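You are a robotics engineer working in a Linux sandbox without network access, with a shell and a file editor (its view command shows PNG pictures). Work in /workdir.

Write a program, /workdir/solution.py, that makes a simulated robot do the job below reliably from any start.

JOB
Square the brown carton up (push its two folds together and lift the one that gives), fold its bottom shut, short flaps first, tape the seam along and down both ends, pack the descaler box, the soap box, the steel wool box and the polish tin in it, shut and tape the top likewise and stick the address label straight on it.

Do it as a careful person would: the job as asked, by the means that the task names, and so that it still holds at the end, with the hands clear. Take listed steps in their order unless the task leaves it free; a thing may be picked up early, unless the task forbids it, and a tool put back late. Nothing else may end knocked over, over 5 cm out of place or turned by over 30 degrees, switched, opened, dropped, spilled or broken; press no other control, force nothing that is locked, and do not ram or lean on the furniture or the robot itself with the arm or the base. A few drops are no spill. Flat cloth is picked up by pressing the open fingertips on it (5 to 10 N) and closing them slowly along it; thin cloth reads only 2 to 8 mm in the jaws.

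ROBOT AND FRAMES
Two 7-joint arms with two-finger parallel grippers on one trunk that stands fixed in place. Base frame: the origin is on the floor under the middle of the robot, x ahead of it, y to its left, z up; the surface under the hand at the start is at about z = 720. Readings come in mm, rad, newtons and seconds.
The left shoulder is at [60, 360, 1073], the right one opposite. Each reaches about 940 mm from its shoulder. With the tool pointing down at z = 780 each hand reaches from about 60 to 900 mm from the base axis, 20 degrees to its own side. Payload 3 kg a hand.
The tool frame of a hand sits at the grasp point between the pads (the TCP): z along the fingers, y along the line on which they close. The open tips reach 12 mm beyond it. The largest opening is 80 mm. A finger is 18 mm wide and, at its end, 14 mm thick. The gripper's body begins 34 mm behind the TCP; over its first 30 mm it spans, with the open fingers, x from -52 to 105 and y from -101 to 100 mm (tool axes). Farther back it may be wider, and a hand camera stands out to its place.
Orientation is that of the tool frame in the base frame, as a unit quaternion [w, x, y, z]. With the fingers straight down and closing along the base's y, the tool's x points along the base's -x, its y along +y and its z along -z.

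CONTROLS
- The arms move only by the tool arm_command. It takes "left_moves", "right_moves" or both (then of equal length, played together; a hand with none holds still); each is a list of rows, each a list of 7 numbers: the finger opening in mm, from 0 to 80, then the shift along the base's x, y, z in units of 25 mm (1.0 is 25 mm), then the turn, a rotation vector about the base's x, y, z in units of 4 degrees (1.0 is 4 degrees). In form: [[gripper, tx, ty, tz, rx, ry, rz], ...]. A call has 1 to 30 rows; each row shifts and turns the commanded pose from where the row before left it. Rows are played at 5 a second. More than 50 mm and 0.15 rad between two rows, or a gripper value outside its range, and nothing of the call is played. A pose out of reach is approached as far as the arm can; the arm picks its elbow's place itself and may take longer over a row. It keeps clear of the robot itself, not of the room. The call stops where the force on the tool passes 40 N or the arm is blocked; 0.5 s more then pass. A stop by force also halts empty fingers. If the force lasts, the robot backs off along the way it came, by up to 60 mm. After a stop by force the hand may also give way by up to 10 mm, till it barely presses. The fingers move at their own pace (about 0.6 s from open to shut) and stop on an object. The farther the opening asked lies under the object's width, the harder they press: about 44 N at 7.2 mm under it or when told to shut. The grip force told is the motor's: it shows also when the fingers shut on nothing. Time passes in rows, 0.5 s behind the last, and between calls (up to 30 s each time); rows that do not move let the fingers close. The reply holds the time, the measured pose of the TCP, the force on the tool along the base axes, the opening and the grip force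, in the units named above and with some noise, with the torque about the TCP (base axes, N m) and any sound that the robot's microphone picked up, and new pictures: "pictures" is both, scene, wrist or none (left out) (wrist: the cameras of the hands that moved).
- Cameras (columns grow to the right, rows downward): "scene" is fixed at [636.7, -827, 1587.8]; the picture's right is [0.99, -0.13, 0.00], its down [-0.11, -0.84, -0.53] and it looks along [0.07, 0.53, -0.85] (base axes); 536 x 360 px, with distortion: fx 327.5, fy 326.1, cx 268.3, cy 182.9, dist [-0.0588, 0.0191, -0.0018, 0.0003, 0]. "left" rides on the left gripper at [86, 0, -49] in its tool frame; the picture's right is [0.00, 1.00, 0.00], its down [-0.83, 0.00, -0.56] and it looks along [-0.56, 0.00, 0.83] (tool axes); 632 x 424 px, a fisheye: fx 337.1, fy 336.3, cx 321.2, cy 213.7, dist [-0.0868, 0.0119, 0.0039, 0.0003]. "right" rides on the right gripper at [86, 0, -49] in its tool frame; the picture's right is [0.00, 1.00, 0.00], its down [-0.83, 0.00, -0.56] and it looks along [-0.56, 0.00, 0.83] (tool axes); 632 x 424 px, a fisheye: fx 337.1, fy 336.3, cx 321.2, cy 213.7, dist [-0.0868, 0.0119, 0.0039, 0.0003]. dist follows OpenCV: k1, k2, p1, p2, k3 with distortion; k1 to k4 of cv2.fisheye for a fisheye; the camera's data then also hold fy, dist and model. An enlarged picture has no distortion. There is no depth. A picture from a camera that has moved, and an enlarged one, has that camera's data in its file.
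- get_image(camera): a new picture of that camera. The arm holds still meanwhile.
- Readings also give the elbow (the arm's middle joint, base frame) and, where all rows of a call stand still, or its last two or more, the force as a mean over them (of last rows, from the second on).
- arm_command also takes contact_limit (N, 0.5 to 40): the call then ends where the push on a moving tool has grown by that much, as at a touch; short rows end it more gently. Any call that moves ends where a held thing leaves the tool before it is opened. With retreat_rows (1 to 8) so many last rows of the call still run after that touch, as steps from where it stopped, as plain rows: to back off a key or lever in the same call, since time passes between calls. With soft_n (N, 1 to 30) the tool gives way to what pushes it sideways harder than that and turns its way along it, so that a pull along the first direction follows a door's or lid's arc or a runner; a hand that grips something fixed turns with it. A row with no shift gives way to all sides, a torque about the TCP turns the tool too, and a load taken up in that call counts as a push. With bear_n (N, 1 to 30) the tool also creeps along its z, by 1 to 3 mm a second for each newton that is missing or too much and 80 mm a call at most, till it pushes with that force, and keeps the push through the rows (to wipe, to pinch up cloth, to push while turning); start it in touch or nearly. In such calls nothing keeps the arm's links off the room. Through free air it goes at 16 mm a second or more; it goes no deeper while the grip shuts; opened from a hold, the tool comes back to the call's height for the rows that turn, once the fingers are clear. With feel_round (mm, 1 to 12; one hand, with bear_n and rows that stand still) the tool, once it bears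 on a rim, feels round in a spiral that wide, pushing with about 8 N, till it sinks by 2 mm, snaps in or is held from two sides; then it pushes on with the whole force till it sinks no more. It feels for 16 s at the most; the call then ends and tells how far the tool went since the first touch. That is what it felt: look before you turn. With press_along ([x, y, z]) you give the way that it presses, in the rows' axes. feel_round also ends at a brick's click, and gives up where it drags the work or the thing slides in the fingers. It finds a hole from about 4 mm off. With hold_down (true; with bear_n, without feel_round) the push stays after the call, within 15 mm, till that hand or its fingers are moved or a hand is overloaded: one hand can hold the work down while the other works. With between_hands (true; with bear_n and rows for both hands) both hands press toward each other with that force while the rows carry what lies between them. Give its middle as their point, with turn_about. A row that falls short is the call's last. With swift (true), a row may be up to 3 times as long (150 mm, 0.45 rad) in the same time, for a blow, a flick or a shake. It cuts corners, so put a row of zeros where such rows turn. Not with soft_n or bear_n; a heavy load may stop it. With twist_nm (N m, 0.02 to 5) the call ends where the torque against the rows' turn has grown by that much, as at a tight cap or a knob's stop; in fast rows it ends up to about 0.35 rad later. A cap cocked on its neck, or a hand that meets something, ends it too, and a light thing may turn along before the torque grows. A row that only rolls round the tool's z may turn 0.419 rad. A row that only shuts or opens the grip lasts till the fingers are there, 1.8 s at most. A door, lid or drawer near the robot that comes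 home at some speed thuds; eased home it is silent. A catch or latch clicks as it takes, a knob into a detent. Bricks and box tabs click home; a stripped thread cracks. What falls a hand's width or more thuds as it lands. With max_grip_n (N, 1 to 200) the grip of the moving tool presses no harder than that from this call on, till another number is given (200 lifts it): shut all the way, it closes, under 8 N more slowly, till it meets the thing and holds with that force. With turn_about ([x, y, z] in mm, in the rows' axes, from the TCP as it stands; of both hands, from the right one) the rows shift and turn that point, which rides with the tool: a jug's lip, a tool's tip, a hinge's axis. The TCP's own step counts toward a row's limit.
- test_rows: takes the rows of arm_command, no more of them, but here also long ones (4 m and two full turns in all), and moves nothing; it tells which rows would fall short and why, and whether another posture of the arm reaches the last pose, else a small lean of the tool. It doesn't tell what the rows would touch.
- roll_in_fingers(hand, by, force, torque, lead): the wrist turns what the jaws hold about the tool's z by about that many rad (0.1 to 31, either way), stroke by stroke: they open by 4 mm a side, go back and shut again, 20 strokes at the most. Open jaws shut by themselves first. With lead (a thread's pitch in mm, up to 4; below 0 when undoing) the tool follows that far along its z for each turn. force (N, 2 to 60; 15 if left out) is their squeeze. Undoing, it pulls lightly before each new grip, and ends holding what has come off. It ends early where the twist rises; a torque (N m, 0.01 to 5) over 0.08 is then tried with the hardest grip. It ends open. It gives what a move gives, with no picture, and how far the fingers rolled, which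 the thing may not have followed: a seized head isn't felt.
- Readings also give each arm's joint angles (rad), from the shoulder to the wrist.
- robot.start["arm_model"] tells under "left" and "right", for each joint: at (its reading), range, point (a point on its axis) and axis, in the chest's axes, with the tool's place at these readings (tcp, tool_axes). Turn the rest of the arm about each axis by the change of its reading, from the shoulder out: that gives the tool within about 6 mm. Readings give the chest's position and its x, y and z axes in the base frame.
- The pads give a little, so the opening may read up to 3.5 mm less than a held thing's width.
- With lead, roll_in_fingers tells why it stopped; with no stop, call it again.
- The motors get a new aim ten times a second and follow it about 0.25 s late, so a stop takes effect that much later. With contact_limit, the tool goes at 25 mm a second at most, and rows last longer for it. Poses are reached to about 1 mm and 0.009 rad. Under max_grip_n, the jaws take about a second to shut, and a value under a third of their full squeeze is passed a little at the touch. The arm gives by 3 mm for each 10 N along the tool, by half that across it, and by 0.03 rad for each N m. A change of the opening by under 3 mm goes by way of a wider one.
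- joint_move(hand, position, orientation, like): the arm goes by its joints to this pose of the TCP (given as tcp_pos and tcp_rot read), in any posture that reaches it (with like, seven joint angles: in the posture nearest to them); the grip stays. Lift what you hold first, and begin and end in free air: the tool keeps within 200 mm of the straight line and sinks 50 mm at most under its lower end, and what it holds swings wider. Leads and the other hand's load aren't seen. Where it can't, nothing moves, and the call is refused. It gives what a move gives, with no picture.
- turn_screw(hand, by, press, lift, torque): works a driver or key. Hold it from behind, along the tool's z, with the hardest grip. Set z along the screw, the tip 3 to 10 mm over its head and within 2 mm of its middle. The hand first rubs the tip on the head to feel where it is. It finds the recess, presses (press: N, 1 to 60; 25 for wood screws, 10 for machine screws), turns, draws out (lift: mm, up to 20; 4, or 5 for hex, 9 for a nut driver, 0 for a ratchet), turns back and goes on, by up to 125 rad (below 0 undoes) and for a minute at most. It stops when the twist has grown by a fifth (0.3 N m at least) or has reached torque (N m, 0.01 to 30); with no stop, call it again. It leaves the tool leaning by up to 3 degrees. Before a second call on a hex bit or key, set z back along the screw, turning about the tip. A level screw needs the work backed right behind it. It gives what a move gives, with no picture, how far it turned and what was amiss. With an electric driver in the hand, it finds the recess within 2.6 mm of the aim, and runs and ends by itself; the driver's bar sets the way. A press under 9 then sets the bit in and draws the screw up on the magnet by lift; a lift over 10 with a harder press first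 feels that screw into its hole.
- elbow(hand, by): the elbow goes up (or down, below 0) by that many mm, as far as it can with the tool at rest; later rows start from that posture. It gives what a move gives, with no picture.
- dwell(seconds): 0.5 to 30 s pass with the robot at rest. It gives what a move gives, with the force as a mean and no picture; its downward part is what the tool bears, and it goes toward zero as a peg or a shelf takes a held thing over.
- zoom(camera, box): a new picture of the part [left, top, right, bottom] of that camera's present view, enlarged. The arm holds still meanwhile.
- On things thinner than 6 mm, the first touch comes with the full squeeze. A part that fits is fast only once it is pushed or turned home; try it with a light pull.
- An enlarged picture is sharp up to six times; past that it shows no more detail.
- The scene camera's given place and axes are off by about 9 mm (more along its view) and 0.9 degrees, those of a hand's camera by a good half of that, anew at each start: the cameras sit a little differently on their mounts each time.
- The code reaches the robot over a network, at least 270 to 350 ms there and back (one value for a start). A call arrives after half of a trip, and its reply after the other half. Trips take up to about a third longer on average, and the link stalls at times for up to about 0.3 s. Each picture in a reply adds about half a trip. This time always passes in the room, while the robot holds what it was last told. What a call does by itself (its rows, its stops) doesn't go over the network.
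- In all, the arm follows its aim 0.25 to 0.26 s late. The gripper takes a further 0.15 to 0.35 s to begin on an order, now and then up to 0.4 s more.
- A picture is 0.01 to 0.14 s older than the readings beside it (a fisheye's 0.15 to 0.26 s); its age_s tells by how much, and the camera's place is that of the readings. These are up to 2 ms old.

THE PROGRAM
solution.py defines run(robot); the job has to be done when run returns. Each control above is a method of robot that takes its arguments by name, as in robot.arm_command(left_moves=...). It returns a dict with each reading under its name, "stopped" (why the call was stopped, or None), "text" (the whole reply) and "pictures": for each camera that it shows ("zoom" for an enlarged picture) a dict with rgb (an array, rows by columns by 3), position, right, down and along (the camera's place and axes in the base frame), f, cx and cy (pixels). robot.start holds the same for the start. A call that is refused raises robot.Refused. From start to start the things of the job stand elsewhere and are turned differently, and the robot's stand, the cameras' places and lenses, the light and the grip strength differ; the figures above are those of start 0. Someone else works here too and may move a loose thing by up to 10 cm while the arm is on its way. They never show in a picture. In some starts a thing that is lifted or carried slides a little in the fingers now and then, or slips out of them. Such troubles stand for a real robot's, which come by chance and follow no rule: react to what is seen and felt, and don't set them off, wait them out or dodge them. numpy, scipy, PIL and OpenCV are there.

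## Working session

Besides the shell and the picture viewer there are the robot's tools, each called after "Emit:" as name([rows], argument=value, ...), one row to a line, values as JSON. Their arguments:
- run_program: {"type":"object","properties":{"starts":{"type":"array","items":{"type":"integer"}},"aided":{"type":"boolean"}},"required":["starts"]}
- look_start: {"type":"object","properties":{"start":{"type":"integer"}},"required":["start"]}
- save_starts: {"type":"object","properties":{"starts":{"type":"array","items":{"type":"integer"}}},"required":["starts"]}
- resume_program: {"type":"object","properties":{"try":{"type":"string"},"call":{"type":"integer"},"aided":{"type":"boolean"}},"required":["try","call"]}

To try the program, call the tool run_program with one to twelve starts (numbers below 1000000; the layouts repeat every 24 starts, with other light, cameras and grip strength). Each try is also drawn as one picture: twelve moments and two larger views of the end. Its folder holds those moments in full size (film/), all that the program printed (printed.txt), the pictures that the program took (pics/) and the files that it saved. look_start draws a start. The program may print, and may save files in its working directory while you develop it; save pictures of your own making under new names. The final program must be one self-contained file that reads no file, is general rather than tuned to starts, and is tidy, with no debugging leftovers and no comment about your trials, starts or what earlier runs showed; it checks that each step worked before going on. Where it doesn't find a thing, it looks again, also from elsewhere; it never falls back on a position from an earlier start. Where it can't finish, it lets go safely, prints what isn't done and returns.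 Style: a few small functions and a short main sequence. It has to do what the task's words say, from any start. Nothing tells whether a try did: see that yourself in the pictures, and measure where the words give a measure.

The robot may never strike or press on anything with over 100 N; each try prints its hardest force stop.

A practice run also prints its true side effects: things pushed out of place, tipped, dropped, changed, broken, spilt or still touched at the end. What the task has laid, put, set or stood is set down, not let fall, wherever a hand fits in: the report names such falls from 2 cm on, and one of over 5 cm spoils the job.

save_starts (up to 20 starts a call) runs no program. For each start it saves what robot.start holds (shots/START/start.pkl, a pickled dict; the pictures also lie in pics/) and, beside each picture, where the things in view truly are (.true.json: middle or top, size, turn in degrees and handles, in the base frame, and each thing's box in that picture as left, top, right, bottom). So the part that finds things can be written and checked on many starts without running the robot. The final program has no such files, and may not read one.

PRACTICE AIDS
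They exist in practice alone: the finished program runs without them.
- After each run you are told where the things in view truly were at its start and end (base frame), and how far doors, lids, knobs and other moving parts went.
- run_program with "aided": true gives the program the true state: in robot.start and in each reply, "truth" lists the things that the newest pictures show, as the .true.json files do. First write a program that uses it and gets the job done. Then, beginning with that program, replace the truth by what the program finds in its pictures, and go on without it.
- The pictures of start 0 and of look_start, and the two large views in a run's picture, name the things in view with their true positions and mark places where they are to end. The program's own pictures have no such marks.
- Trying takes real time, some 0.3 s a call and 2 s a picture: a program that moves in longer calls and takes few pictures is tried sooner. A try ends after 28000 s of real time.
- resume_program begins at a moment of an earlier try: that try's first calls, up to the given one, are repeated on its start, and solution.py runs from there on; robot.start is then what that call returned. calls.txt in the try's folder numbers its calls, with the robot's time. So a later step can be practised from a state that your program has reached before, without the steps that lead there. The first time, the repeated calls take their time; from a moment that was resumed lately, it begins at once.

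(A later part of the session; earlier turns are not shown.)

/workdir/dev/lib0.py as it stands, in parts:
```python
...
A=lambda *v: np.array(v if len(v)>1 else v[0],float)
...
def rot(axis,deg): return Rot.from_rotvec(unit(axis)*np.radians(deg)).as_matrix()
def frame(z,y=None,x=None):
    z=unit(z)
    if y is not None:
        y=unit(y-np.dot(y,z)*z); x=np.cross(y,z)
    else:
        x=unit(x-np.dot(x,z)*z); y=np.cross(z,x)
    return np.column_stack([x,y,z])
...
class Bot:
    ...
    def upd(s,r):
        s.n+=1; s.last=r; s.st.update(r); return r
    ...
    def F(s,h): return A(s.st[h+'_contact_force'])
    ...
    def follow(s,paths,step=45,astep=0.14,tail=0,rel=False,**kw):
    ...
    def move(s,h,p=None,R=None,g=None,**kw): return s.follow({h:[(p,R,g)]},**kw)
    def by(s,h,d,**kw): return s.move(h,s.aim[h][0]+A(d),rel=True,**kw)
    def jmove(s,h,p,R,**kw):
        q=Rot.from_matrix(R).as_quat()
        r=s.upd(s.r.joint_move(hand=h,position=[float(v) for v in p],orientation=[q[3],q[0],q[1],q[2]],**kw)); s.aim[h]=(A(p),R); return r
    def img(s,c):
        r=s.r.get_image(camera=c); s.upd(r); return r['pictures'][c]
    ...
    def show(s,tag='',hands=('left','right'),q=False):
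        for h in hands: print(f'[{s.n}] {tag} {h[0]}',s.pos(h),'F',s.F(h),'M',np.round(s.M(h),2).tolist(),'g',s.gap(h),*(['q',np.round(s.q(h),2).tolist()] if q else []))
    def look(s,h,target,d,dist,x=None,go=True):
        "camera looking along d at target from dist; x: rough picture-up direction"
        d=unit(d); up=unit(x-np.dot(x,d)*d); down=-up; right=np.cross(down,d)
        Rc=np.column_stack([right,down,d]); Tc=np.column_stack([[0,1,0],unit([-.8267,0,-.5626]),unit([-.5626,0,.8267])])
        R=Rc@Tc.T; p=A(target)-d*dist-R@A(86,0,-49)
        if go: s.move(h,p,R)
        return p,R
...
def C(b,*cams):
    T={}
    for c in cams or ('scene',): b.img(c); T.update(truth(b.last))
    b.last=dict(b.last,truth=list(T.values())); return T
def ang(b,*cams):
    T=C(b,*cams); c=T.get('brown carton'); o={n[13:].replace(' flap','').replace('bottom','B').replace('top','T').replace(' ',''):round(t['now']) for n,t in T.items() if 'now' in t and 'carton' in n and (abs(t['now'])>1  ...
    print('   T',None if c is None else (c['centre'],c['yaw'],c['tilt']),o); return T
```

Emit:
resume_program(try="runs/024_start21", call=69, aided=true)

```text
start 21: the program ran to its end; ended at 225 s after 38 calls; force stops 0; side effects: none; picture: runs/026_start21/film.png
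truly, at the start (base frame, mm): brown carton middle [710.0, -250.0, 722.0], turned -90.0 degrees; descaler box middle [735.0, 70.0, 751.0], turned 0.0 degrees; brown carton inside top [665.0, -250.0, 808.0], turned -90.0 degrees; soap box middle [625.0, 70.0, 742.0], turned 0.0 degrees; steel wool box middle [735.0, -22.0, 747.0], turned 0.0 degrees; polish tin middle [625.0, -22.0, 741.0], turned -90.0 degrees; address label middle [884.0, 25.0, 795.0], turned -90.0 degrees; brown carton back bottom flap middle [616.0, -420.0, 732.0], turned to 0.0 degrees (shut 90.0, open 0.0); brown carton back wall middle [710.0, -420.0, 732.0], turned to 178.0 degrees (shut 90.0, open 0.0); grey board middle [680.0, 25.0, 723.0], turned -90.0 degrees; brown carton front bottom flap middle [616.0, -250.0, 722.0], turned to 0.0 degrees (shut 90.0, open 0.0); brown carton left bottom flap middle [620.0, -215.0, 729.0], turned to 0.0 degrees (shut 90.0, open 0.0); brown carton left wall middle [710.0, -215.0, 729.0], turned to 2.0 degrees (shut 90.0, open 0.0); brown carton back top flap middle [804.0, -420.0, 732.0], turned to 0.0 degrees (shut 90.0, open 0.0); orange t-shirt middle [678.0, 315.0, 751.0]; brown carton front top flap middle [804.0, -250.0, 722.0], turned to 0.0 degrees (shut 90.0, open 0.0)
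truly, at the end (base frame, mm): brown carton middle [621.0, -409.0, 856.0], turned -1.0 degrees; descaler box middle [735.0, 70.0, 751.0], turned 0.0 degrees; brown carton inside top [622.0, -323.0, 901.0], turned -1.0 degrees; soap box middle [625.0, 70.0, 742.0], turned 0.0 degrees; steel wool box middle [735.0, -22.0, 747.0], turned 0.0 degrees; polish tin middle [625.0, -22.0, 741.0], turned -90.0 degrees; address label middle [884.0, 25.0, 795.0], turned -90.0 degrees; brown carton front bottom flap middle [621.0, -409.0, 950.0], turned to 1.1 degrees (shut 90.0, open 0.0); brown carton left bottom flap middle [544.0, -323.0, 918.0], turned to 70.7 degrees (shut 90.0, open 0.0); brown carton back bottom flap middle [628.0, -235.0, 950.0], turned to -1.4 degrees (shut 90.0, open 0.0); brown carton right bottom flap middle [707.0, -323.0, 921.0], turned to 65.2 degrees (shut 90.0, open 0.0); brown carton left wall middle [503.0, -321.0, 856.0], turned to 88.3 degrees (shut 90.0, open 0.0); brown carton back wall middle [628.0, -236.0, 856.0], turned to 91.7 degrees (shut 90.0, open 0.0); brown carton right wall middle [746.0, -324.0, 856.0], turned to 88.3 degrees (shut 90.0, open 0.0); brown carton front top flap middle [621.0, -409.0, 763.0], turned to 0.5 degrees (shut 90.0, open 0.0); brown carton left top flap middle [503.0, -321.0, 767.0], turned to 0.0 degrees (shut 90.0, open 0.0)
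truly, parts that move: brown carton back bottom flap turns from 90 (shut) to 0 (open) degrees: 0 at the start, -1.5 to 0 on the way, -1.4 at the end; brown carton back wall turns from 90 (shut) to 0 (open) degrees: 178 at the start, 91.2 to 178 on the way, 91.7 at the end; brown carton front bottom flap turns from 90 (shut) to 0 (open) degrees: 0 at the start, 0 to 1.2 on the way, 1.1 at the end; brown carton left bottom flap turns from 90 (shut) to 0 (open) degrees: 0 at the start, 0 to 117.3 on the way, 70.7 at the end; brown carton left wall turns from 90 (shut) to 0 (open) degrees: 2 at the start, 2 to 88.8 on the way, 88.3 at the end; brown carton back top flap turns from 90 (shut) to 0 (open) degrees: 0 at the start, 0 to 0.3 on the way, 0.3 at the end; brown carton front top flap turns from 90 (shut) to 0 (open) degrees: 0 at the start, -0.1 to 2.3 on the way, 0.5 at the end; brown carton right bottom flap turns from 90 (shut) to 0 (open) degrees: 1 at the start, 1 to 120.6 on the way, 65.2 at the end
, 0.09, 0.02] g 0.0
   T ([626.0, -411.0, 858.0], -1.0, 90) {'rightB': 61, 'frontB': 1, 'backB': -1, 'rightwall': 87, 'backwall': 93, 'leftwall': 87, 'frontT': 2}
[14] 90 r [ 669.9 -348.   915. ] F [-1.5  0.3  2.1] M [0.03, -0.01, 0.03] g 0.0
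   T ([629.0, -411.0, 856.0], -1.0, 90) {'rightB': 92, 'frontB': 1, 'rightwall': 88, 'backB': -2, 'backwall': 92, 'frontT': 1, 'leftwall': 88}
[16] 120 r [ 678.  -348.5  880.5] F [1.4 0.3 4. ] M [-0.05, -0.05, 0.01] g 0.0
   T ([628.0, -411.0, 856.0], -1.0, 90) {'rightB': 121, 'rightwall': 88, 'frontB': 1, 'backwall': 92, 'backB': -2, 'frontT': 1, 'leftwall': 88}
   T ([638.0, -412.0, 856.0], 0.0, 90) {'frontB': 1, 'rightB': 65, 'backB': -2, 'rightwall': 88, 'backwall': 92, 'leftwall': 88, 'frontT': 1}
   T ([638.0, -412.0, 856.0], 0.0, 90) {'frontB': 1, 'rightB': 65, 'backB': -2, 'rightwall': 88, 'backwall': 92, 'leftwall': 88, 'frontT': 1}
[ 520. -325.  903.]
  STOP 22 touch
[22] touch r [ 518.8 -350.  1001.3] F [ 0.6  0.1 -0.7] M [-0.01, -0.03, 0.0] g 0.0
[23] press r [ 519.9 -350.  1001.1] F [-1.1 -0.2  5. ] M [0.0, 0.0, 0.05] g 0.0
[24] 15 r [ 541.2 -350.4  999. ] F [-1.6 -0.9  5.6] M [0.05, 0.06, 0.01] g 0.0
   T ([640.0, -412.0, 856.0], 0.0, 90) {'leftB': 14, 'frontB': 1, 'leftwall': 88, 'backB': -2, 'rightB': 65, 'backwall': 92, 'frontT': 1, 'rightwall': 88}
[26] 35 r [ 566.8 -350.4  988.7] F [-0.3 -0.7  5.1] M [0.05, 0.03, -0.02] g 0.0
   T ([641.0, -411.0, 856.0], 0.0, 90) {'leftB': 32, 'frontB': 1, 'leftwall': 89, 'backB': -2, 'rightB': 65, 'backwall': 91, 'rightwall': 89}
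[28] 60 r [ 589.9 -349.8  959.6] F [ 1.5 -1.1  3.4] M [-0.03, -0.04, 0.03] g 0.0
   T ([635.0, -410.0, 856.0], 0.0, 90) {'leftB': 60, 'frontB': 1, 'backB': -2, 'leftwall': 89, 'rightB': 65, 'backwall': 91, 'rightwall': 89}
[30] 90 r [ 602.3 -350.2  916.9] F [ 0.  -0.3  2.3] M [0.0, 0.0, 0.0] g 0.0
   T ([635.0, -410.0, 856.0], 0.0, 90) {'leftB': 90, 'frontB': 1, 'leftwall': 89, 'rightB': 65, 'backB': -1, 'backwall': 91, 'rightwall': 89}
[32] 120 r [ 591.6 -350.6  882.8] F [ 0.5 -0.4  3.2] M [0.01, -0.02, -0.04] g 0.0
   T ([632.0, -411.0, 856.0], 0.0, 90) {'leftB': 117, 'leftwall': 89, 'frontB': 1, 'backwall': 91, 'rightB': 82, 'backB': -1, 'rightwall': 89}
   T ([621.0, -409.0, 856.0], -1.0, 90) {'frontB': 1, 'leftB': 71, 'backB': -1, 'rightB': 65, 'leftwall': 88, 'backwall': 92, 'rightwall': 88}
   T ([621.0, -409.0, 856.0], -1.0, 90) {'frontB': 1, 'leftB': 71, 'backB': -1, 'rightB': 65, 'leftwall': 88, 'backwall': 92, 'rightwall': 88}
```

```bash
cd /workdir; tail -1 runs/026_start21/calls.txt; cp dev/e1.py dev/s5.py; cat > dev/e1.py <<'E'
def run(robot):
    b=Bot(robot); b.grip[L]=0; b.grip[Rr]=0
    c=A(624,-322.5,906); sg={L:1,Rr:-1}
    def pose(h,a,r=62,out=0):
        s=sg[h]; t=np.radians(55); z=A(0,-s*np.sin(t),-np.cos(t)); a=np.radians(a)
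        e=A(0,-s*np.sin(a),np.cos(a)); n=A(0,s*np.cos(a),np.sin(a))
        return c+A(0,s*86.5,0)+r*e+(11+out)*n-3*z,frame(z,x=Z),0
    b.move(Rr,(600,-480,1080))
    b.follow({h:[pose(h,0,120,60),pose(h,0,62,10)] for h in sg}); b.show('at',q=1)
    seq=[-5,5,10,14,18,22,26,32,45,70,88]
    for a0,a1 in zip(seq,seq[1:]):
        r=b.follow({h:[pose(h,a) for a in np.linspace(a0,a1,int(abs(a1-a0)/4)+2)[1:]] for h in sg},rel=True,tail=4); print(a1,b.F(L),b.F(Rr)); ang(b)
        if r['stopped'] or np.linalg.norm(b.F(Rr))>24: break
E
cat dev/lib0.py dev/e1.py > solution.py
```

```text
107 224.5 s get_image
```

Emit:
resume_program(try="runs/026_start21", call=105, aided=true)

```text
start 21: the program ran to its end; ended at 224 s after 10 calls; force stops 0; side effects: parcel back bottom is still touched; parcel front bottom is still touched; picture: runs/027_start21/film.png
truly, at the start (base frame, mm): brown carton middle [710.0, -250.0, 722.0], turned -90.0 degrees; descaler box middle [735.0, 70.0, 751.0], turned 0.0 degrees; brown carton inside top [665.0, -250.0, 808.0], turned -90.0 degrees; soap box middle [625.0, 70.0, 742.0], turned 0.0 degrees; steel wool box middle [735.0, -22.0, 747.0], turned 0.0 degrees; polish tin middle [625.0, -22.0, 741.0], turned -90.0 degrees; address label middle [884.0, 25.0, 795.0], turned -90.0 degrees; brown carton back bottom flap middle [616.0, -420.0, 732.0], turned to 0.0 degrees (shut 90.0, open 0.0); brown carton back wall middle [710.0, -420.0, 732.0], turned to 178.0 degrees (shut 90.0, open 0.0); grey board middle [680.0, 25.0, 723.0], turned -90.0 degrees; brown carton front bottom flap middle [616.0, -250.0, 722.0], turned to 0.0 degrees (shut 90.0, open 0.0); brown carton left bottom flap middle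 [620.0, -215.0, 729.0], turned to 0.0 degrees (shut 90.0, open 0.0); brown carton left wall middle [710.0, -215.0, 729.0], turned to 2.0 degrees (shut 90.0, open 0.0); brown carton back top flap middle [804.0, -420.0, 732.0], turned to 0.0 degrees (shut 90.0, open 0.0); orange t-shirt middle [678.0, 315.0, 751.0]; brown carton front top flap middle [804.0, -250.0, 722.0], turned to 0.0 degrees (shut 90.0, open 0.0)
truly, at the end (base frame, mm): brown carton middle [621.0, -414.0, 858.0], turned -5.0 degrees; descaler box middle [735.0, 70.0, 751.0], turned 0.0 degrees; brown carton inside top [627.0, -327.0, 902.0], turned -5.0 degrees; soap box middle [625.0, 70.0, 742.0], turned 0.0 degrees; steel wool box middle [735.0, -22.0, 747.0], turned 0.0 degrees; polish tin middle [625.0, -22.0, 741.0], turned -90.0 degrees; address label middle [884.0, 25.0, 795.0], turned -90.0 degrees; brown carton front bottom flap middle [621.0, -408.0, 952.0], turned to 6.4 degrees (shut 90.0, open 0.0); brown carton back bottom flap middle [635.0, -244.0, 950.0], turned to 5.4 degrees (shut 90.0, open 0.0); brown carton back wall middle [635.0, -240.0, 857.0], turned to 90.3 degrees (shut 90.0, open 0.0); brown carton right bottom flap middle [710.0, -333.0, 922.0], turned to 65.9 degrees (shut 90.0, open 0.0); brown carton left bottom flap middle [547.0, -320.0, 919.0], turned to 70.7 degrees (shut 90.0, open 0.0); brown carton left wall middle [506.0, -317.0, 857.0], turned to 89.7 degrees (shut 90.0, open 0.0); brown carton right wall middle [749.0, -337.0, 858.0], turned to 89.7 degrees (shut 90.0, open 0.0); brown carton front top flap middle [621.0, -414.0, 765.0], turned to 0.5 degrees (shut 90.0, open 0.0); brown carton back top flap middle [635.0, -242.0, 763.0], turned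 to 0.9 degrees (shut 90.0, open 0.0)
truly, parts that move: brown carton back bottom flap turns from 90 (shut) to 0 (open) degrees: 0 at the start, -1.5 to 5.4 on the way, 5.4 at the end; brown carton back wall turns from 90 (shut) to 0 (open) degrees: 178 at the start, 90.3 to 178 on the way, 90.3 at the end; brown carton front bottom flap turns from 90 (shut) to 0 (open) degrees: 0 at the start, 0 to 6.4 on the way, 6.4 at the end; brown carton left bottom flap turns from 90 (shut) to 0 (open) degrees: 0 at the start, 0 to 117.3 on the way, 70.7 at the end; brown carton left wall turns from 90 (shut) to 0 (open) degrees: 2 at the start, 2 to 89.7 on the way, 89.7 at the end; brown carton back top flap turns from 90 (shut) to 0 (open) degrees: 0 at the start, 0 to 1 on the way, 0.9 at the end; brown carton front top flap turns from 90 (shut) to 0 (open) degrees: 0 at the start, -0.1 to 2.3 on the way, 0.5 at the end; brown carton right bottom flap turns from 90 (shut) to 0 (open) degrees: 1 at the start, 1 to 120.6 on the way, 65.9 at the end
[2] at l [ 626.3 -213.2  969.9] F [ 0.  0. -1.] M [-0.02, 0.01, 0.01] g 0.1 q [0.48, 0.75, 0.32, 1.46, 1.08, 0.57, 1.4]
[2] at r [ 623.8 -431.1  971.2] F [ 0.7 -0.7 -0.6] M [0.01, 0.03, 0.02] g 0.2 q [-0.31, 0.4, -0.09, 1.89, 0.9, 1.44, 0.77]
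5 [ 0.6  5.5 -0.3] [ 0.6 -6.1 -1.1]
   T ([621.0, -412.0, 859.0], -2.0, 90) {'frontB': 6, 'backB': 5, 'backwall': 90, 'rightB': 65, 'leftB': 71, 'rightwall': 90, 'leftwall': 90}
10 [-0.9 14.8  0.3] [ -0.4 -14.4  -0.2]
   T ([621.0, -413.0, 859.0], -3.0, 90) {'frontB': 6, 'backB': 5, 'backwall': 90, 'rightB': 65, 'leftB': 71, 'rightwall': 90, 'leftwall': 90}
14 [ 0.  21.7  0.1] [ -0.1 -22.6  -0.5]
   T ([622.0, -413.0, 858.0], -3.0, 91) {'frontB': 6, 'backB': 5, 'backwall': 90, 'rightB': 66, 'leftB': 71, 'rightwall': 90, 'leftwall': 90}
18 [ 0.1 28.7 -1.1] [ -1.4 -29.5  -0.2]
   T ([621.0, -414.0, 858.0], -5.0, 91) {'frontB': 6, 'backB': 5, 'backwall': 90, 'rightB': 66, 'leftB': 71, 'rightwall': 90, 'leftwall': 90}
```

```bash
cd /workdir; cat > dev/e1.py <<'E'
def run(robot):
    b=Bot(robot); h=Rr; b.grip[L]=0; b.grip[h]=0
    R=frame(-Z,x=Y)
    def setup(n):
        T=C(b); H=A(T[f'brown carton {n} bottom flap']['pivot']); H[1]-=26.5; return H
    def P(H,s,a,r=62):
        t=np.radians(a); return H+A(-s*(r*np.sin(t)+np.interp(a,(60,95),(-8,13))),0,r*np.cos(t)+12+np.interp(a,(90,150),(2,-2)))
    def go(H,s,a0,a1): b.follow({h:[(P(H,s,a),R,0) for a in np.linspace(a0,a1,int(abs(a1-a0)/5)+2)[1:]]},tail=2)
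    def A_(n): return C(b)[f'brown carton {n} bottom flap']['now']
    H=setup('right'); b.move(h,P(H,1,50)+Z*80,R); b.move(h,P(H,1,55),R)
    for n in (1,1,2,4):
        go(H,1,55,120); a=A_('right')
        for i in range(n): b.upd(robot.dwell(seconds=30))
        f=b.F(h); go(H,1,120,55); print('hold',30*n,a,f,'->',A_('right'))
    b.by(h,(0,0,30)); H=setup('left'); b.move(h,P(H,-1,55)+Z*20,R)
    for top in (130,140,150,160):
        go(H,-1,55,top); a=A_('left'); b.upd(robot.dwell(seconds=2)); f=b.F(h); go(H,-1,top,55); print(top,a,f,'->',A_('left'))
        if np.linalg.norm(f)>15: break
    b.upd(robot.dwell(seconds=30)); ang(b)
E
cat dev/lib0.py dev/e1.py > solution.py
```

```text
(no output)
```

Emit:
resume_program(try="runs/026_start21", call=105, aided=true)

```text
start 21: the program ran to its end; ended at 569 s after 47 calls; force stops 0; side effects: none; picture: runs/028_start21/film.png
truly, at the start (base frame, mm): brown carton middle [710.0, -250.0, 722.0], turned -90.0 degrees; descaler box middle [735.0, 70.0, 751.0], turned 0.0 degrees; brown carton inside top [665.0, -250.0, 808.0], turned -90.0 degrees; soap box middle [625.0, 70.0, 742.0], turned 0.0 degrees; steel wool box middle [735.0, -22.0, 747.0], turned 0.0 degrees; polish tin middle [625.0, -22.0, 741.0], turned -90.0 degrees; address label middle [884.0, 25.0, 795.0], turned -90.0 degrees; brown carton back bottom flap middle [616.0, -420.0, 732.0], turned to 0.0 degrees (shut 90.0, open 0.0); brown carton back wall middle [710.0, -420.0, 732.0], turned to 178.0 degrees (shut 90.0, open 0.0); grey board middle [680.0, 25.0, 723.0], turned -90.0 degrees; brown carton front bottom flap middle [616.0, -250.0, 722.0], turned to 0.0 degrees (shut 90.0, open 0.0); brown carton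 left bottom flap middle [620.0, -215.0, 729.0], turned to 0.0 degrees (shut 90.0, open 0.0); brown carton left wall middle [710.0, -215.0, 729.0], turned to 2.0 degrees (shut 90.0, open 0.0); brown carton back top flap middle [804.0, -420.0, 732.0], turned to 0.0 degrees (shut 90.0, open 0.0); orange t-shirt middle [678.0, 315.0, 751.0]; brown carton front top flap middle [804.0, -250.0, 722.0], turned to 0.0 degrees (shut 90.0, open 0.0)
truly, at the end (base frame, mm): brown carton middle [616.0, -414.0, 856.0], turned -2.0 degrees; descaler box middle [735.0, 70.0, 751.0], turned 0.0 degrees; brown carton inside top [619.0, -327.0, 901.0], turned -2.0 degrees; soap box middle [625.0, 70.0, 742.0], turned 0.0 degrees; steel wool box middle [735.0, -22.0, 747.0], turned 0.0 degrees; polish tin middle [625.0, -22.0, 741.0], turned -90.0 degrees; address label middle [884.0, 25.0, 795.0], turned -90.0 degrees; brown carton left bottom flap middle [543.0, -326.0, 901.0], turned to 93.1 degrees (shut 90.0, open 0.0); brown carton left wall middle [500.0, -323.0, 856.0], turned to 87.7 degrees (shut 90.0, open 0.0); brown carton front bottom flap middle [616.0, -413.0, 950.0], turned to 0.5 degrees (shut 90.0, open 0.0); brown carton back bottom flap middle [628.0, -239.0, 950.0], turned to -1.3 degrees (shut 90.0, open 0.0); brown carton back wall middle [628.0, -240.0, 856.0], turned to 92.3 degrees (shut 90.0, open 0.0); brown carton right bottom flap middle [704.0, -328.0, 919.0], turned to 68.0 degrees (shut 90.0, open 0.0); brown carton left top flap middle [500.0, -323.0, 767.0], turned to 0.0 degrees (shut 90.0, open 0.0); brown carton front top flap middle [616.0, -413.0, 763.0], turned to 1.3 degrees (shut 90.0, open 0.0); brown carton right wall middle [744.0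, -331.0, 856.0], turned to 87.7 degrees (shut 90.0, open 0.0)
truly, parts that move: brown carton back bottom flap turns from 90 (shut) to 0 (open) degrees: 0 at the start, -1.8 to 0 on the way, -1.3 at the end; brown carton back wall turns from 90 (shut) to 0 (open) degrees: 178 at the start, 91.8 to 178 on the way, 92.3 at the end; brown carton front bottom flap turns from 90 (shut) to 0 (open) degrees: 0 at the start, 0 to 1.1 on the way, 0.5 at the end; brown carton left bottom flap turns from 90 (shut) to 0 (open) degrees: 0 at the start, 0 to 147.9 on the way, 93.1 at the end; brown carton left wall turns from 90 (shut) to 0 (open) degrees: 2 at the start, 2 to 88.2 on the way, 87.7 at the end; brown carton back top flap turns from 90 (shut) to 0 (open) degrees: 0 at the start, 0 to 1.5 on the way, 0.5 at the end; brown carton front top flap turns from 90 (shut) to 0 (open) degrees: 0 at the start, 0 to 1.3 on the way, 1.3 at the end; brown carton right bottom flap turns from 90 (shut) to 0 (open) degrees: 65.2 at the start, 65.2 to 135.1 on the way, 68 at the end
hold 30 131.5 [-0.2 -0.1  3.5] -> 80.1
hold 30 135.1 [-0.7 -0.7  3.3] -> 82.0
hold 60 132.3 [-1.5 -0.7  3.9] -> 82.0
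hold 120 131.4 [-1.  -0.7  3.2] -> 82.0
130 137.1 [-0.9  0.4  3.3] -> 86.1
140 147.8 [1.1 0.8 8.6] -> 92.2
  SHORT 41 right 8 1 [0.03, 0.17, -0.01, 2.47, -0.0, 0.52, 1.59]
150 145.6 [-1.9  1.8 17. ] -> 93.1
   T ([616.0, -414.0, 856.0], -2.0, 90) {'leftB': 93, 'leftwall': 88, 'backB': -1, 'backwall': 92, 'rightB': 68, 'frontT': 1, 'rightwall': 88}
```

```bash
cd /workdir
cat > dev/e1.py <<'E'
class Box:
    def __init__(s,c,yaw,H): s.c=A(c[0],c[1],H); s.R=rot(Z,yaw)
    def __call__(s,*p): return s.c+s.R@A(*p)
def boxpose(b,H):
    T=C(b); t=T['brown carton inside']; print('box',t['top'],t['yaw']); return Box(t['top'],t['yaw'],H)
def short(b,B,s,top,end='bottom'):
    h=Rr; R=B.R@frame(-Z,x=-Y); y=26.5
    b.move(h,B(s*121.5,y,85+12+12),R,0); b.by(h,(0,0,-25),contact_limit=4); b.show('touch',[h])
    b.by(h,(0,0,-3.5)); p0=b.aim[h][0]
    def P(a):
        t=np.radians(a); r=np.interp(a,(50,90,150),(85,66,46)); rz=np.interp(a,(70,90,150),(85,66,46))
        return p0+B.R@A(-s*(r*np.sin(t)+np.interp(a,(60,90,150),(0,10,12))),0,rz*np.cos(t)-85+np.interp(a,(10,35),(0,3)))
    b.follow({h:[(P(a),R,0) for a in np.linspace(0,top,top//5)[1:]]},rel=True,tail=3); b.show('deep',[h]); ang(b)
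    b.follow({h:[(P(a),R,0) for a in np.linspace(top,top-60,8)[1:]]+[(P(top-60)*A(1,1,0)+Z*(p0[2]+15),R,0)]},rel=True); ang(b)
def side(B,h,x,a,r,tilt,out=0,cam=1):
    s=1 if h==L else -1; t=np.radians(tilt); z=A(0,-s*np.sin(t),-np.cos(t)); a=np.radians(a)
    e=A(0,-s*np.sin(a),np.cos(a)); n=A(0,s*np.cos(a),np.sin(a))
    return B(A(x,s*86.5,3.5)+r*e+(11+out)*n-3*z),B.R@frame(z,x=-cam*s*Y),0
def run(robot):
    b=Bot(robot); h=Rr; b.grip[L]=0; b.grip[h]=0
    z=b.R(h)[:,2]; b.move(h,g=30,tail=2); b.by(h,-60*z)
    b.move(h,(630,-300,1090),frame(-Z,x=-Y),0); b.show('up',[h],1)
    B=boxpose(b,903); short(b,B,1,150)
    B=boxpose(b,903); short(b,B,-1,112)
    B=boxpose(b,903); b.move(h,B(0,-150,150))
    z=B.R@rot(Y,12)@X; R=frame(z,x=Z)
    b.jmove(L,B(-190,60,90),R,like=[1.37,0.8,-0.27,1.76,-2.19,1.2,0]); b.show('j',[L],1)
    b.move(L,B(-121.5+22,40,50),R,24); b.move(L,B(-121.5+22,40,12),R,step=10); b.show('on',[L]); 
    b.move(L,bear_n=12,press_along=[0,0,-1],hold_down=True,tail=6); b.show('held',[L]); ang(b)
    b.follow({h:[side(B,h,-10,0,110,0,15,-1),side(B,h,-10,0,72,0,8,-1)]})
    b.follow({h:[side(B,h,-10,a,np.interp(a,(45,90),(72,50)),np.interp(a,(45,90),(0,25)),0,-1) for a in range(0,45,5)]},rel=True,tail=2); b.show('45'); ang(b)
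    b.follow({h:[side(B,h,-10,a,np.interp(a,(45,90),(72,50)),np.interp(a,(45,90),(0,25)),0,-1) for a in range(45,91,5)]},rel=True,tail=2); b.show('90'); ang(b)
    b.move(h,bear_n=12,press_along=[0,0,-1],hold_down=True,tail=6); b.show('held',[h]); ang(b)
    b.by(L,(-10,0,12)); b.by(L,(-60,30,20))
    b.jmove(L,*side(B,L,-50,0,80,50,70)[:2],like=[0.48,0.75,0.32,1.46,1.08,0.57,1.4]); b.show('j',[L],1)
    b.follow({L:[side(B,L,-50,0,66,50,8)]}); b.follow({L:[side(B,L,-50,a,66,50) for a in range(0,91,6)]},rel=True,tail=2); b.show('90'); ang(b)
    b.follow({L:[side(B,L,-50,90,87,50)]},rel=True,step=8); b.move(L,bear_n=12,press_along=[0,0,-1],hold_down=True,tail=6); b.show('held')
    b.by(h,(0,-20,80)); ang(b); b.look(h,B(0,0,0),A(.1,.5,-1),350,x=Y); b.img(h)
E
cat dev/lib0.py dev/e1.py > solution.py
```

```text
(no output)
```

Emit:
resume_program(try="runs/024_start21", call=69, aided=true)

```text
start 21: the program ran to its end; ended at 221 s after 46 calls; force stops 0; side effects: parcel left bottom is still touched; parcel front bottom is still touched; parcel back bottom is still touched; parcel right bottom is still touched; picture: runs/029_start21/film.png
truly, at the start (base frame, mm): brown carton middle [710.0, -250.0, 722.0], turned -90.0 degrees; descaler box middle [735.0, 70.0, 751.0], turned 0.0 degrees; brown carton inside top [665.0, -250.0, 808.0], turned -90.0 degrees; soap box middle [625.0, 70.0, 742.0], turned 0.0 degrees; steel wool box middle [735.0, -22.0, 747.0], turned 0.0 degrees; polish tin middle [625.0, -22.0, 741.0], turned -90.0 degrees; address label middle [884.0, 25.0, 795.0], turned -90.0 degrees; brown carton back bottom flap middle [616.0, -420.0, 732.0], turned to 0.0 degrees (shut 90.0, open 0.0); brown carton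 back wall middle [710.0, -420.0, 732.0], turned to 178.0 degrees (shut 90.0, open 0.0); grey board middle [680.0, 25.0, 723.0], turned -90.0 degrees; brown carton front bottom flap middle [616.0, -250.0, 722.0], turned to 0.0 degrees (shut 90.0, open 0.0); brown carton left bottom flap middle [620.0, -215.0, 729.0], turned to 0.0 degrees (shut 90.0, open 0.0); brown carton left wall middle [710.0, -215.0, 729.0], turned to 2.0 degrees (shut 90.0, open 0.0); brown carton back top flap middle [804.0, -420.0, 732.0], turned to 0.0 degrees (shut 90.0, open 0.0); orange t-shirt middle [678.0, 315.0, 751.0]; brown carton front top flap middle [804.0, -250.0, 722.0], turned to 0.0 degrees (shut 90.0, open 0.0)
truly, at the end (base frame, mm): brown carton middle [623.0, -339.0, 857.0], turned -8.0 degrees; descaler box middle [735.0, 70.0, 751.0], turned 0.0 degrees; brown carton inside top [634.0, -253.0, 901.0], turned -8.0 degrees; soap box middle [625.0, 70.0, 742.0], turned 0.0 degrees; steel wool box middle [735.0, -22.0, 747.0], turned 0.0 degrees; polish tin middle [625.0, -22.0, 741.0], turned -90.0 degrees; address label middle [884.0, 25.0, 795.0], turned -90.0 degrees; brown carton front bottom flap middle [622.0, -339.0, 951.0], turned to 0.8 degrees (shut 90.0, open 0.0); brown carton left bottom flap middle [558.0, -244.0, 907.0], turned to 85.4 degrees (shut 90.0, open 0.0); brown carton right bottom flap middle [717.0, -263.0, 919.0], turned to 69.8 degrees (shut 90.0, open 0.0); brown carton left wall middle [516.0, -238.0, 856.0], turned to 88.3 degrees (shut 90.0, open 0.0); brown carton back bottom flap middle [650.0, -167.0, 951.0], turned to -1.3 degrees (shut 90.0, open 0.0); brown carton front top flap middle [623.0, -339.0, 763.0], turned to 1.1 degrees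 (shut 90.0, open 0.0); brown carton back wall middle [650.0, -168.0, 857.0], turned to 91.7 degrees (shut 90.0, open 0.0); brown carton left top flap middle [517.0, -238.0, 766.0], turned to 1.3 degrees (shut 90.0, open 0.0); brown carton back top flap middle [650.0, -170.0, 763.0], turned to 3.0 degrees (shut 90.0, open 0.0)
truly, parts that move: brown carton back bottom flap turns from 90 (shut) to 0 (open) degrees: 0 at the start, -1.7 to 0.4 on the way, -1.3 at the end; brown carton back wall turns from 90 (shut) to 0 (open) degrees: 178 at the start, 91.7 to 178 on the way, 91.7 at the end; brown carton front bottom flap turns from 90 (shut) to 0 (open) degrees: 0 at the start, -1.4 to 12.1 on the way, 0.8 at the end; brown carton left bottom flap turns from 90 (shut) to 0 (open) degrees: 0 at the start, 0 to 107.1 on the way, 85.4 at the end; brown carton left wall turns from 90 (shut) to 0 (open) degrees: 2 at the start, 2 to 88.3 on the way, 88.3 at the end; brown carton back top flap turns from 90 (shut) to 0 (open) degrees: 0 at the start, 0 to 12.9 on the way, 3 at the end; brown carton front top flap turns from 90 (shut) to 0 (open) degrees: 0 at the start, -9.6 to 2.7 on the way, 1.1 at the end; brown carton right bottom flap turns from 90 (shut) to 0 (open) degrees: 1 at the start, 0.5 to 120.7 on the way, 69.8 at the end
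ghtB': 68, 'backwall': 92, 'leftwall': 88, 'rightwall': 88}
box [655.0, -322.0, 901.0] -1.0
  SHORT 22 right 6 0 [-0.42, 0.17, 0.24, 1.91, -0.04, 1.07, -1.7]
[23] j l [ 466.4 -258.6  993.3] F [ 0.2  0.  -0.6] M [0.01, 0.0, 0.0] g 0.1 q [1.33, 0.61, -0.18, 1.69, -1.6, 1.07, -0.87]
[25] on l [ 554.6 -279.4  919.2] F [-1.3 -0.3  4.8] M [0.03, 0.01, 0.01] g 24.0
[26] held l [ 554.9 -279.8  911.5] F [-0.4  1.9  8.7] M [0.17, -0.01, -0.01] g 24.1
   T ([653.0, -409.0, 856.0], -1.0, 90) {'leftB': 100, 'leftwall': 88, 'backwall': 92, 'rightB': 68, 'frontT': 1}
[29] 45 l [ 556.2 -277.8  909.7] F [-0.7  6.3 12.8] M [-0.26, 0.13, -0.07] g 23.2
[29] 45 r [ 647.8 -376.3  979.2] F [ 3.5 -8.1  6.7] M [-0.01, 0.05, 0.02] g 0.0
   T ([662.0, -379.0, 856.0], 4.0, 91) {'frontB': 12, 'leftB': 100, 'leftwall': 88, 'backwall': 92, 'rightB': 68, 'backT': 13, 'rightwall': 88}
[31] 90 l [ 555.1 -277.9  908. ] F [-2.3  6.8 12.3] M [-0.29, 0.15, 0.01] g 23.1
[31] 90 r [ 648.  -368.5  930.7] F [  3.6 -13.8  13.2] M [0.02, 0.12, 0.01] g 0.0
   T ([664.0, -356.0, 855.0], 10.0, 91) {'leftB': 100, 'frontB': 12, 'leftwall': 88, 'backwall': 92, 'rightB': 68, 'leftT': 3, 'frontT': -9, 'rightwall': 88}
[33] held r [ 648.1 -368.4  930.5] F [  2.8 -13.9  11.7] M [0.06, 0.13, 0.05] g 0.0
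   T ([664.0, -356.0, 855.0], 10.0, 91) {'leftB': 100, 'frontB': 12, 'leftwall': 88, 'backwall': 92, 'rightB': 68, 'leftT': 3, 'frontT': -9, 'rightwall': 88}
[37] j l [ 608.  -151.2  988.7] F [ 0.1 -0.4  0.1] M [-0.01, -0.01, -0.04] g 24.0 q [0.57, 0.55, 0.11, 1.68, 1.14, 0.68, 1.36]
[39] 90 l [ 605.4 -297.3  920.9] F [-0.3  0.1  3.7] M [0.19, -0.06, -0.05] g 0.0
[39] 90 r [ 645.5 -361.5  907.8] F [-0.9  0.   0.3] M [0.0, 0.07, 0.01] g 0.0
   T ([621.0, -319.0, 856.0], -10.0, 90) {'frontB': -1, 'leftB': 86, 'rightB': 72, 'leftwall': 88, 'frontT': 3, 'backB': -1, 'rightwall': 88, 'backwall': 92, 'leftT': 1}
  TXT 41 ['the left wrist leant on something, up to 14 N']
  STOP 42 stopped in row 4 (left hand): the arm was blocked (hand on something outside); the commanded pose is now the m
[42] held l [ 607.9 -318.2  923.6] F [-1.2  4.2 -2.6] M [0.13, -0.04, -0.01] g 0.0
[42] held r [ 645.9 -363.3  909.2] F [ 1.6 -3.7  2.1] M [0.26, 0.0, -0.09] g 0.0
  TXT 43 ['the left wrist leant on something, up to 8 N']
   T ([623.0, -339.0, 857.0], -7.0, 90) {'leftB': 85, 'rightB': 70, 'leftwall': 88, 'backB': -2, 'frontT': 1, 'backwall': 92, 'rightwall': 88, 'leftT': 1}
  TXT 45 ['the left wrist leant on something, up to 10 N']
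```

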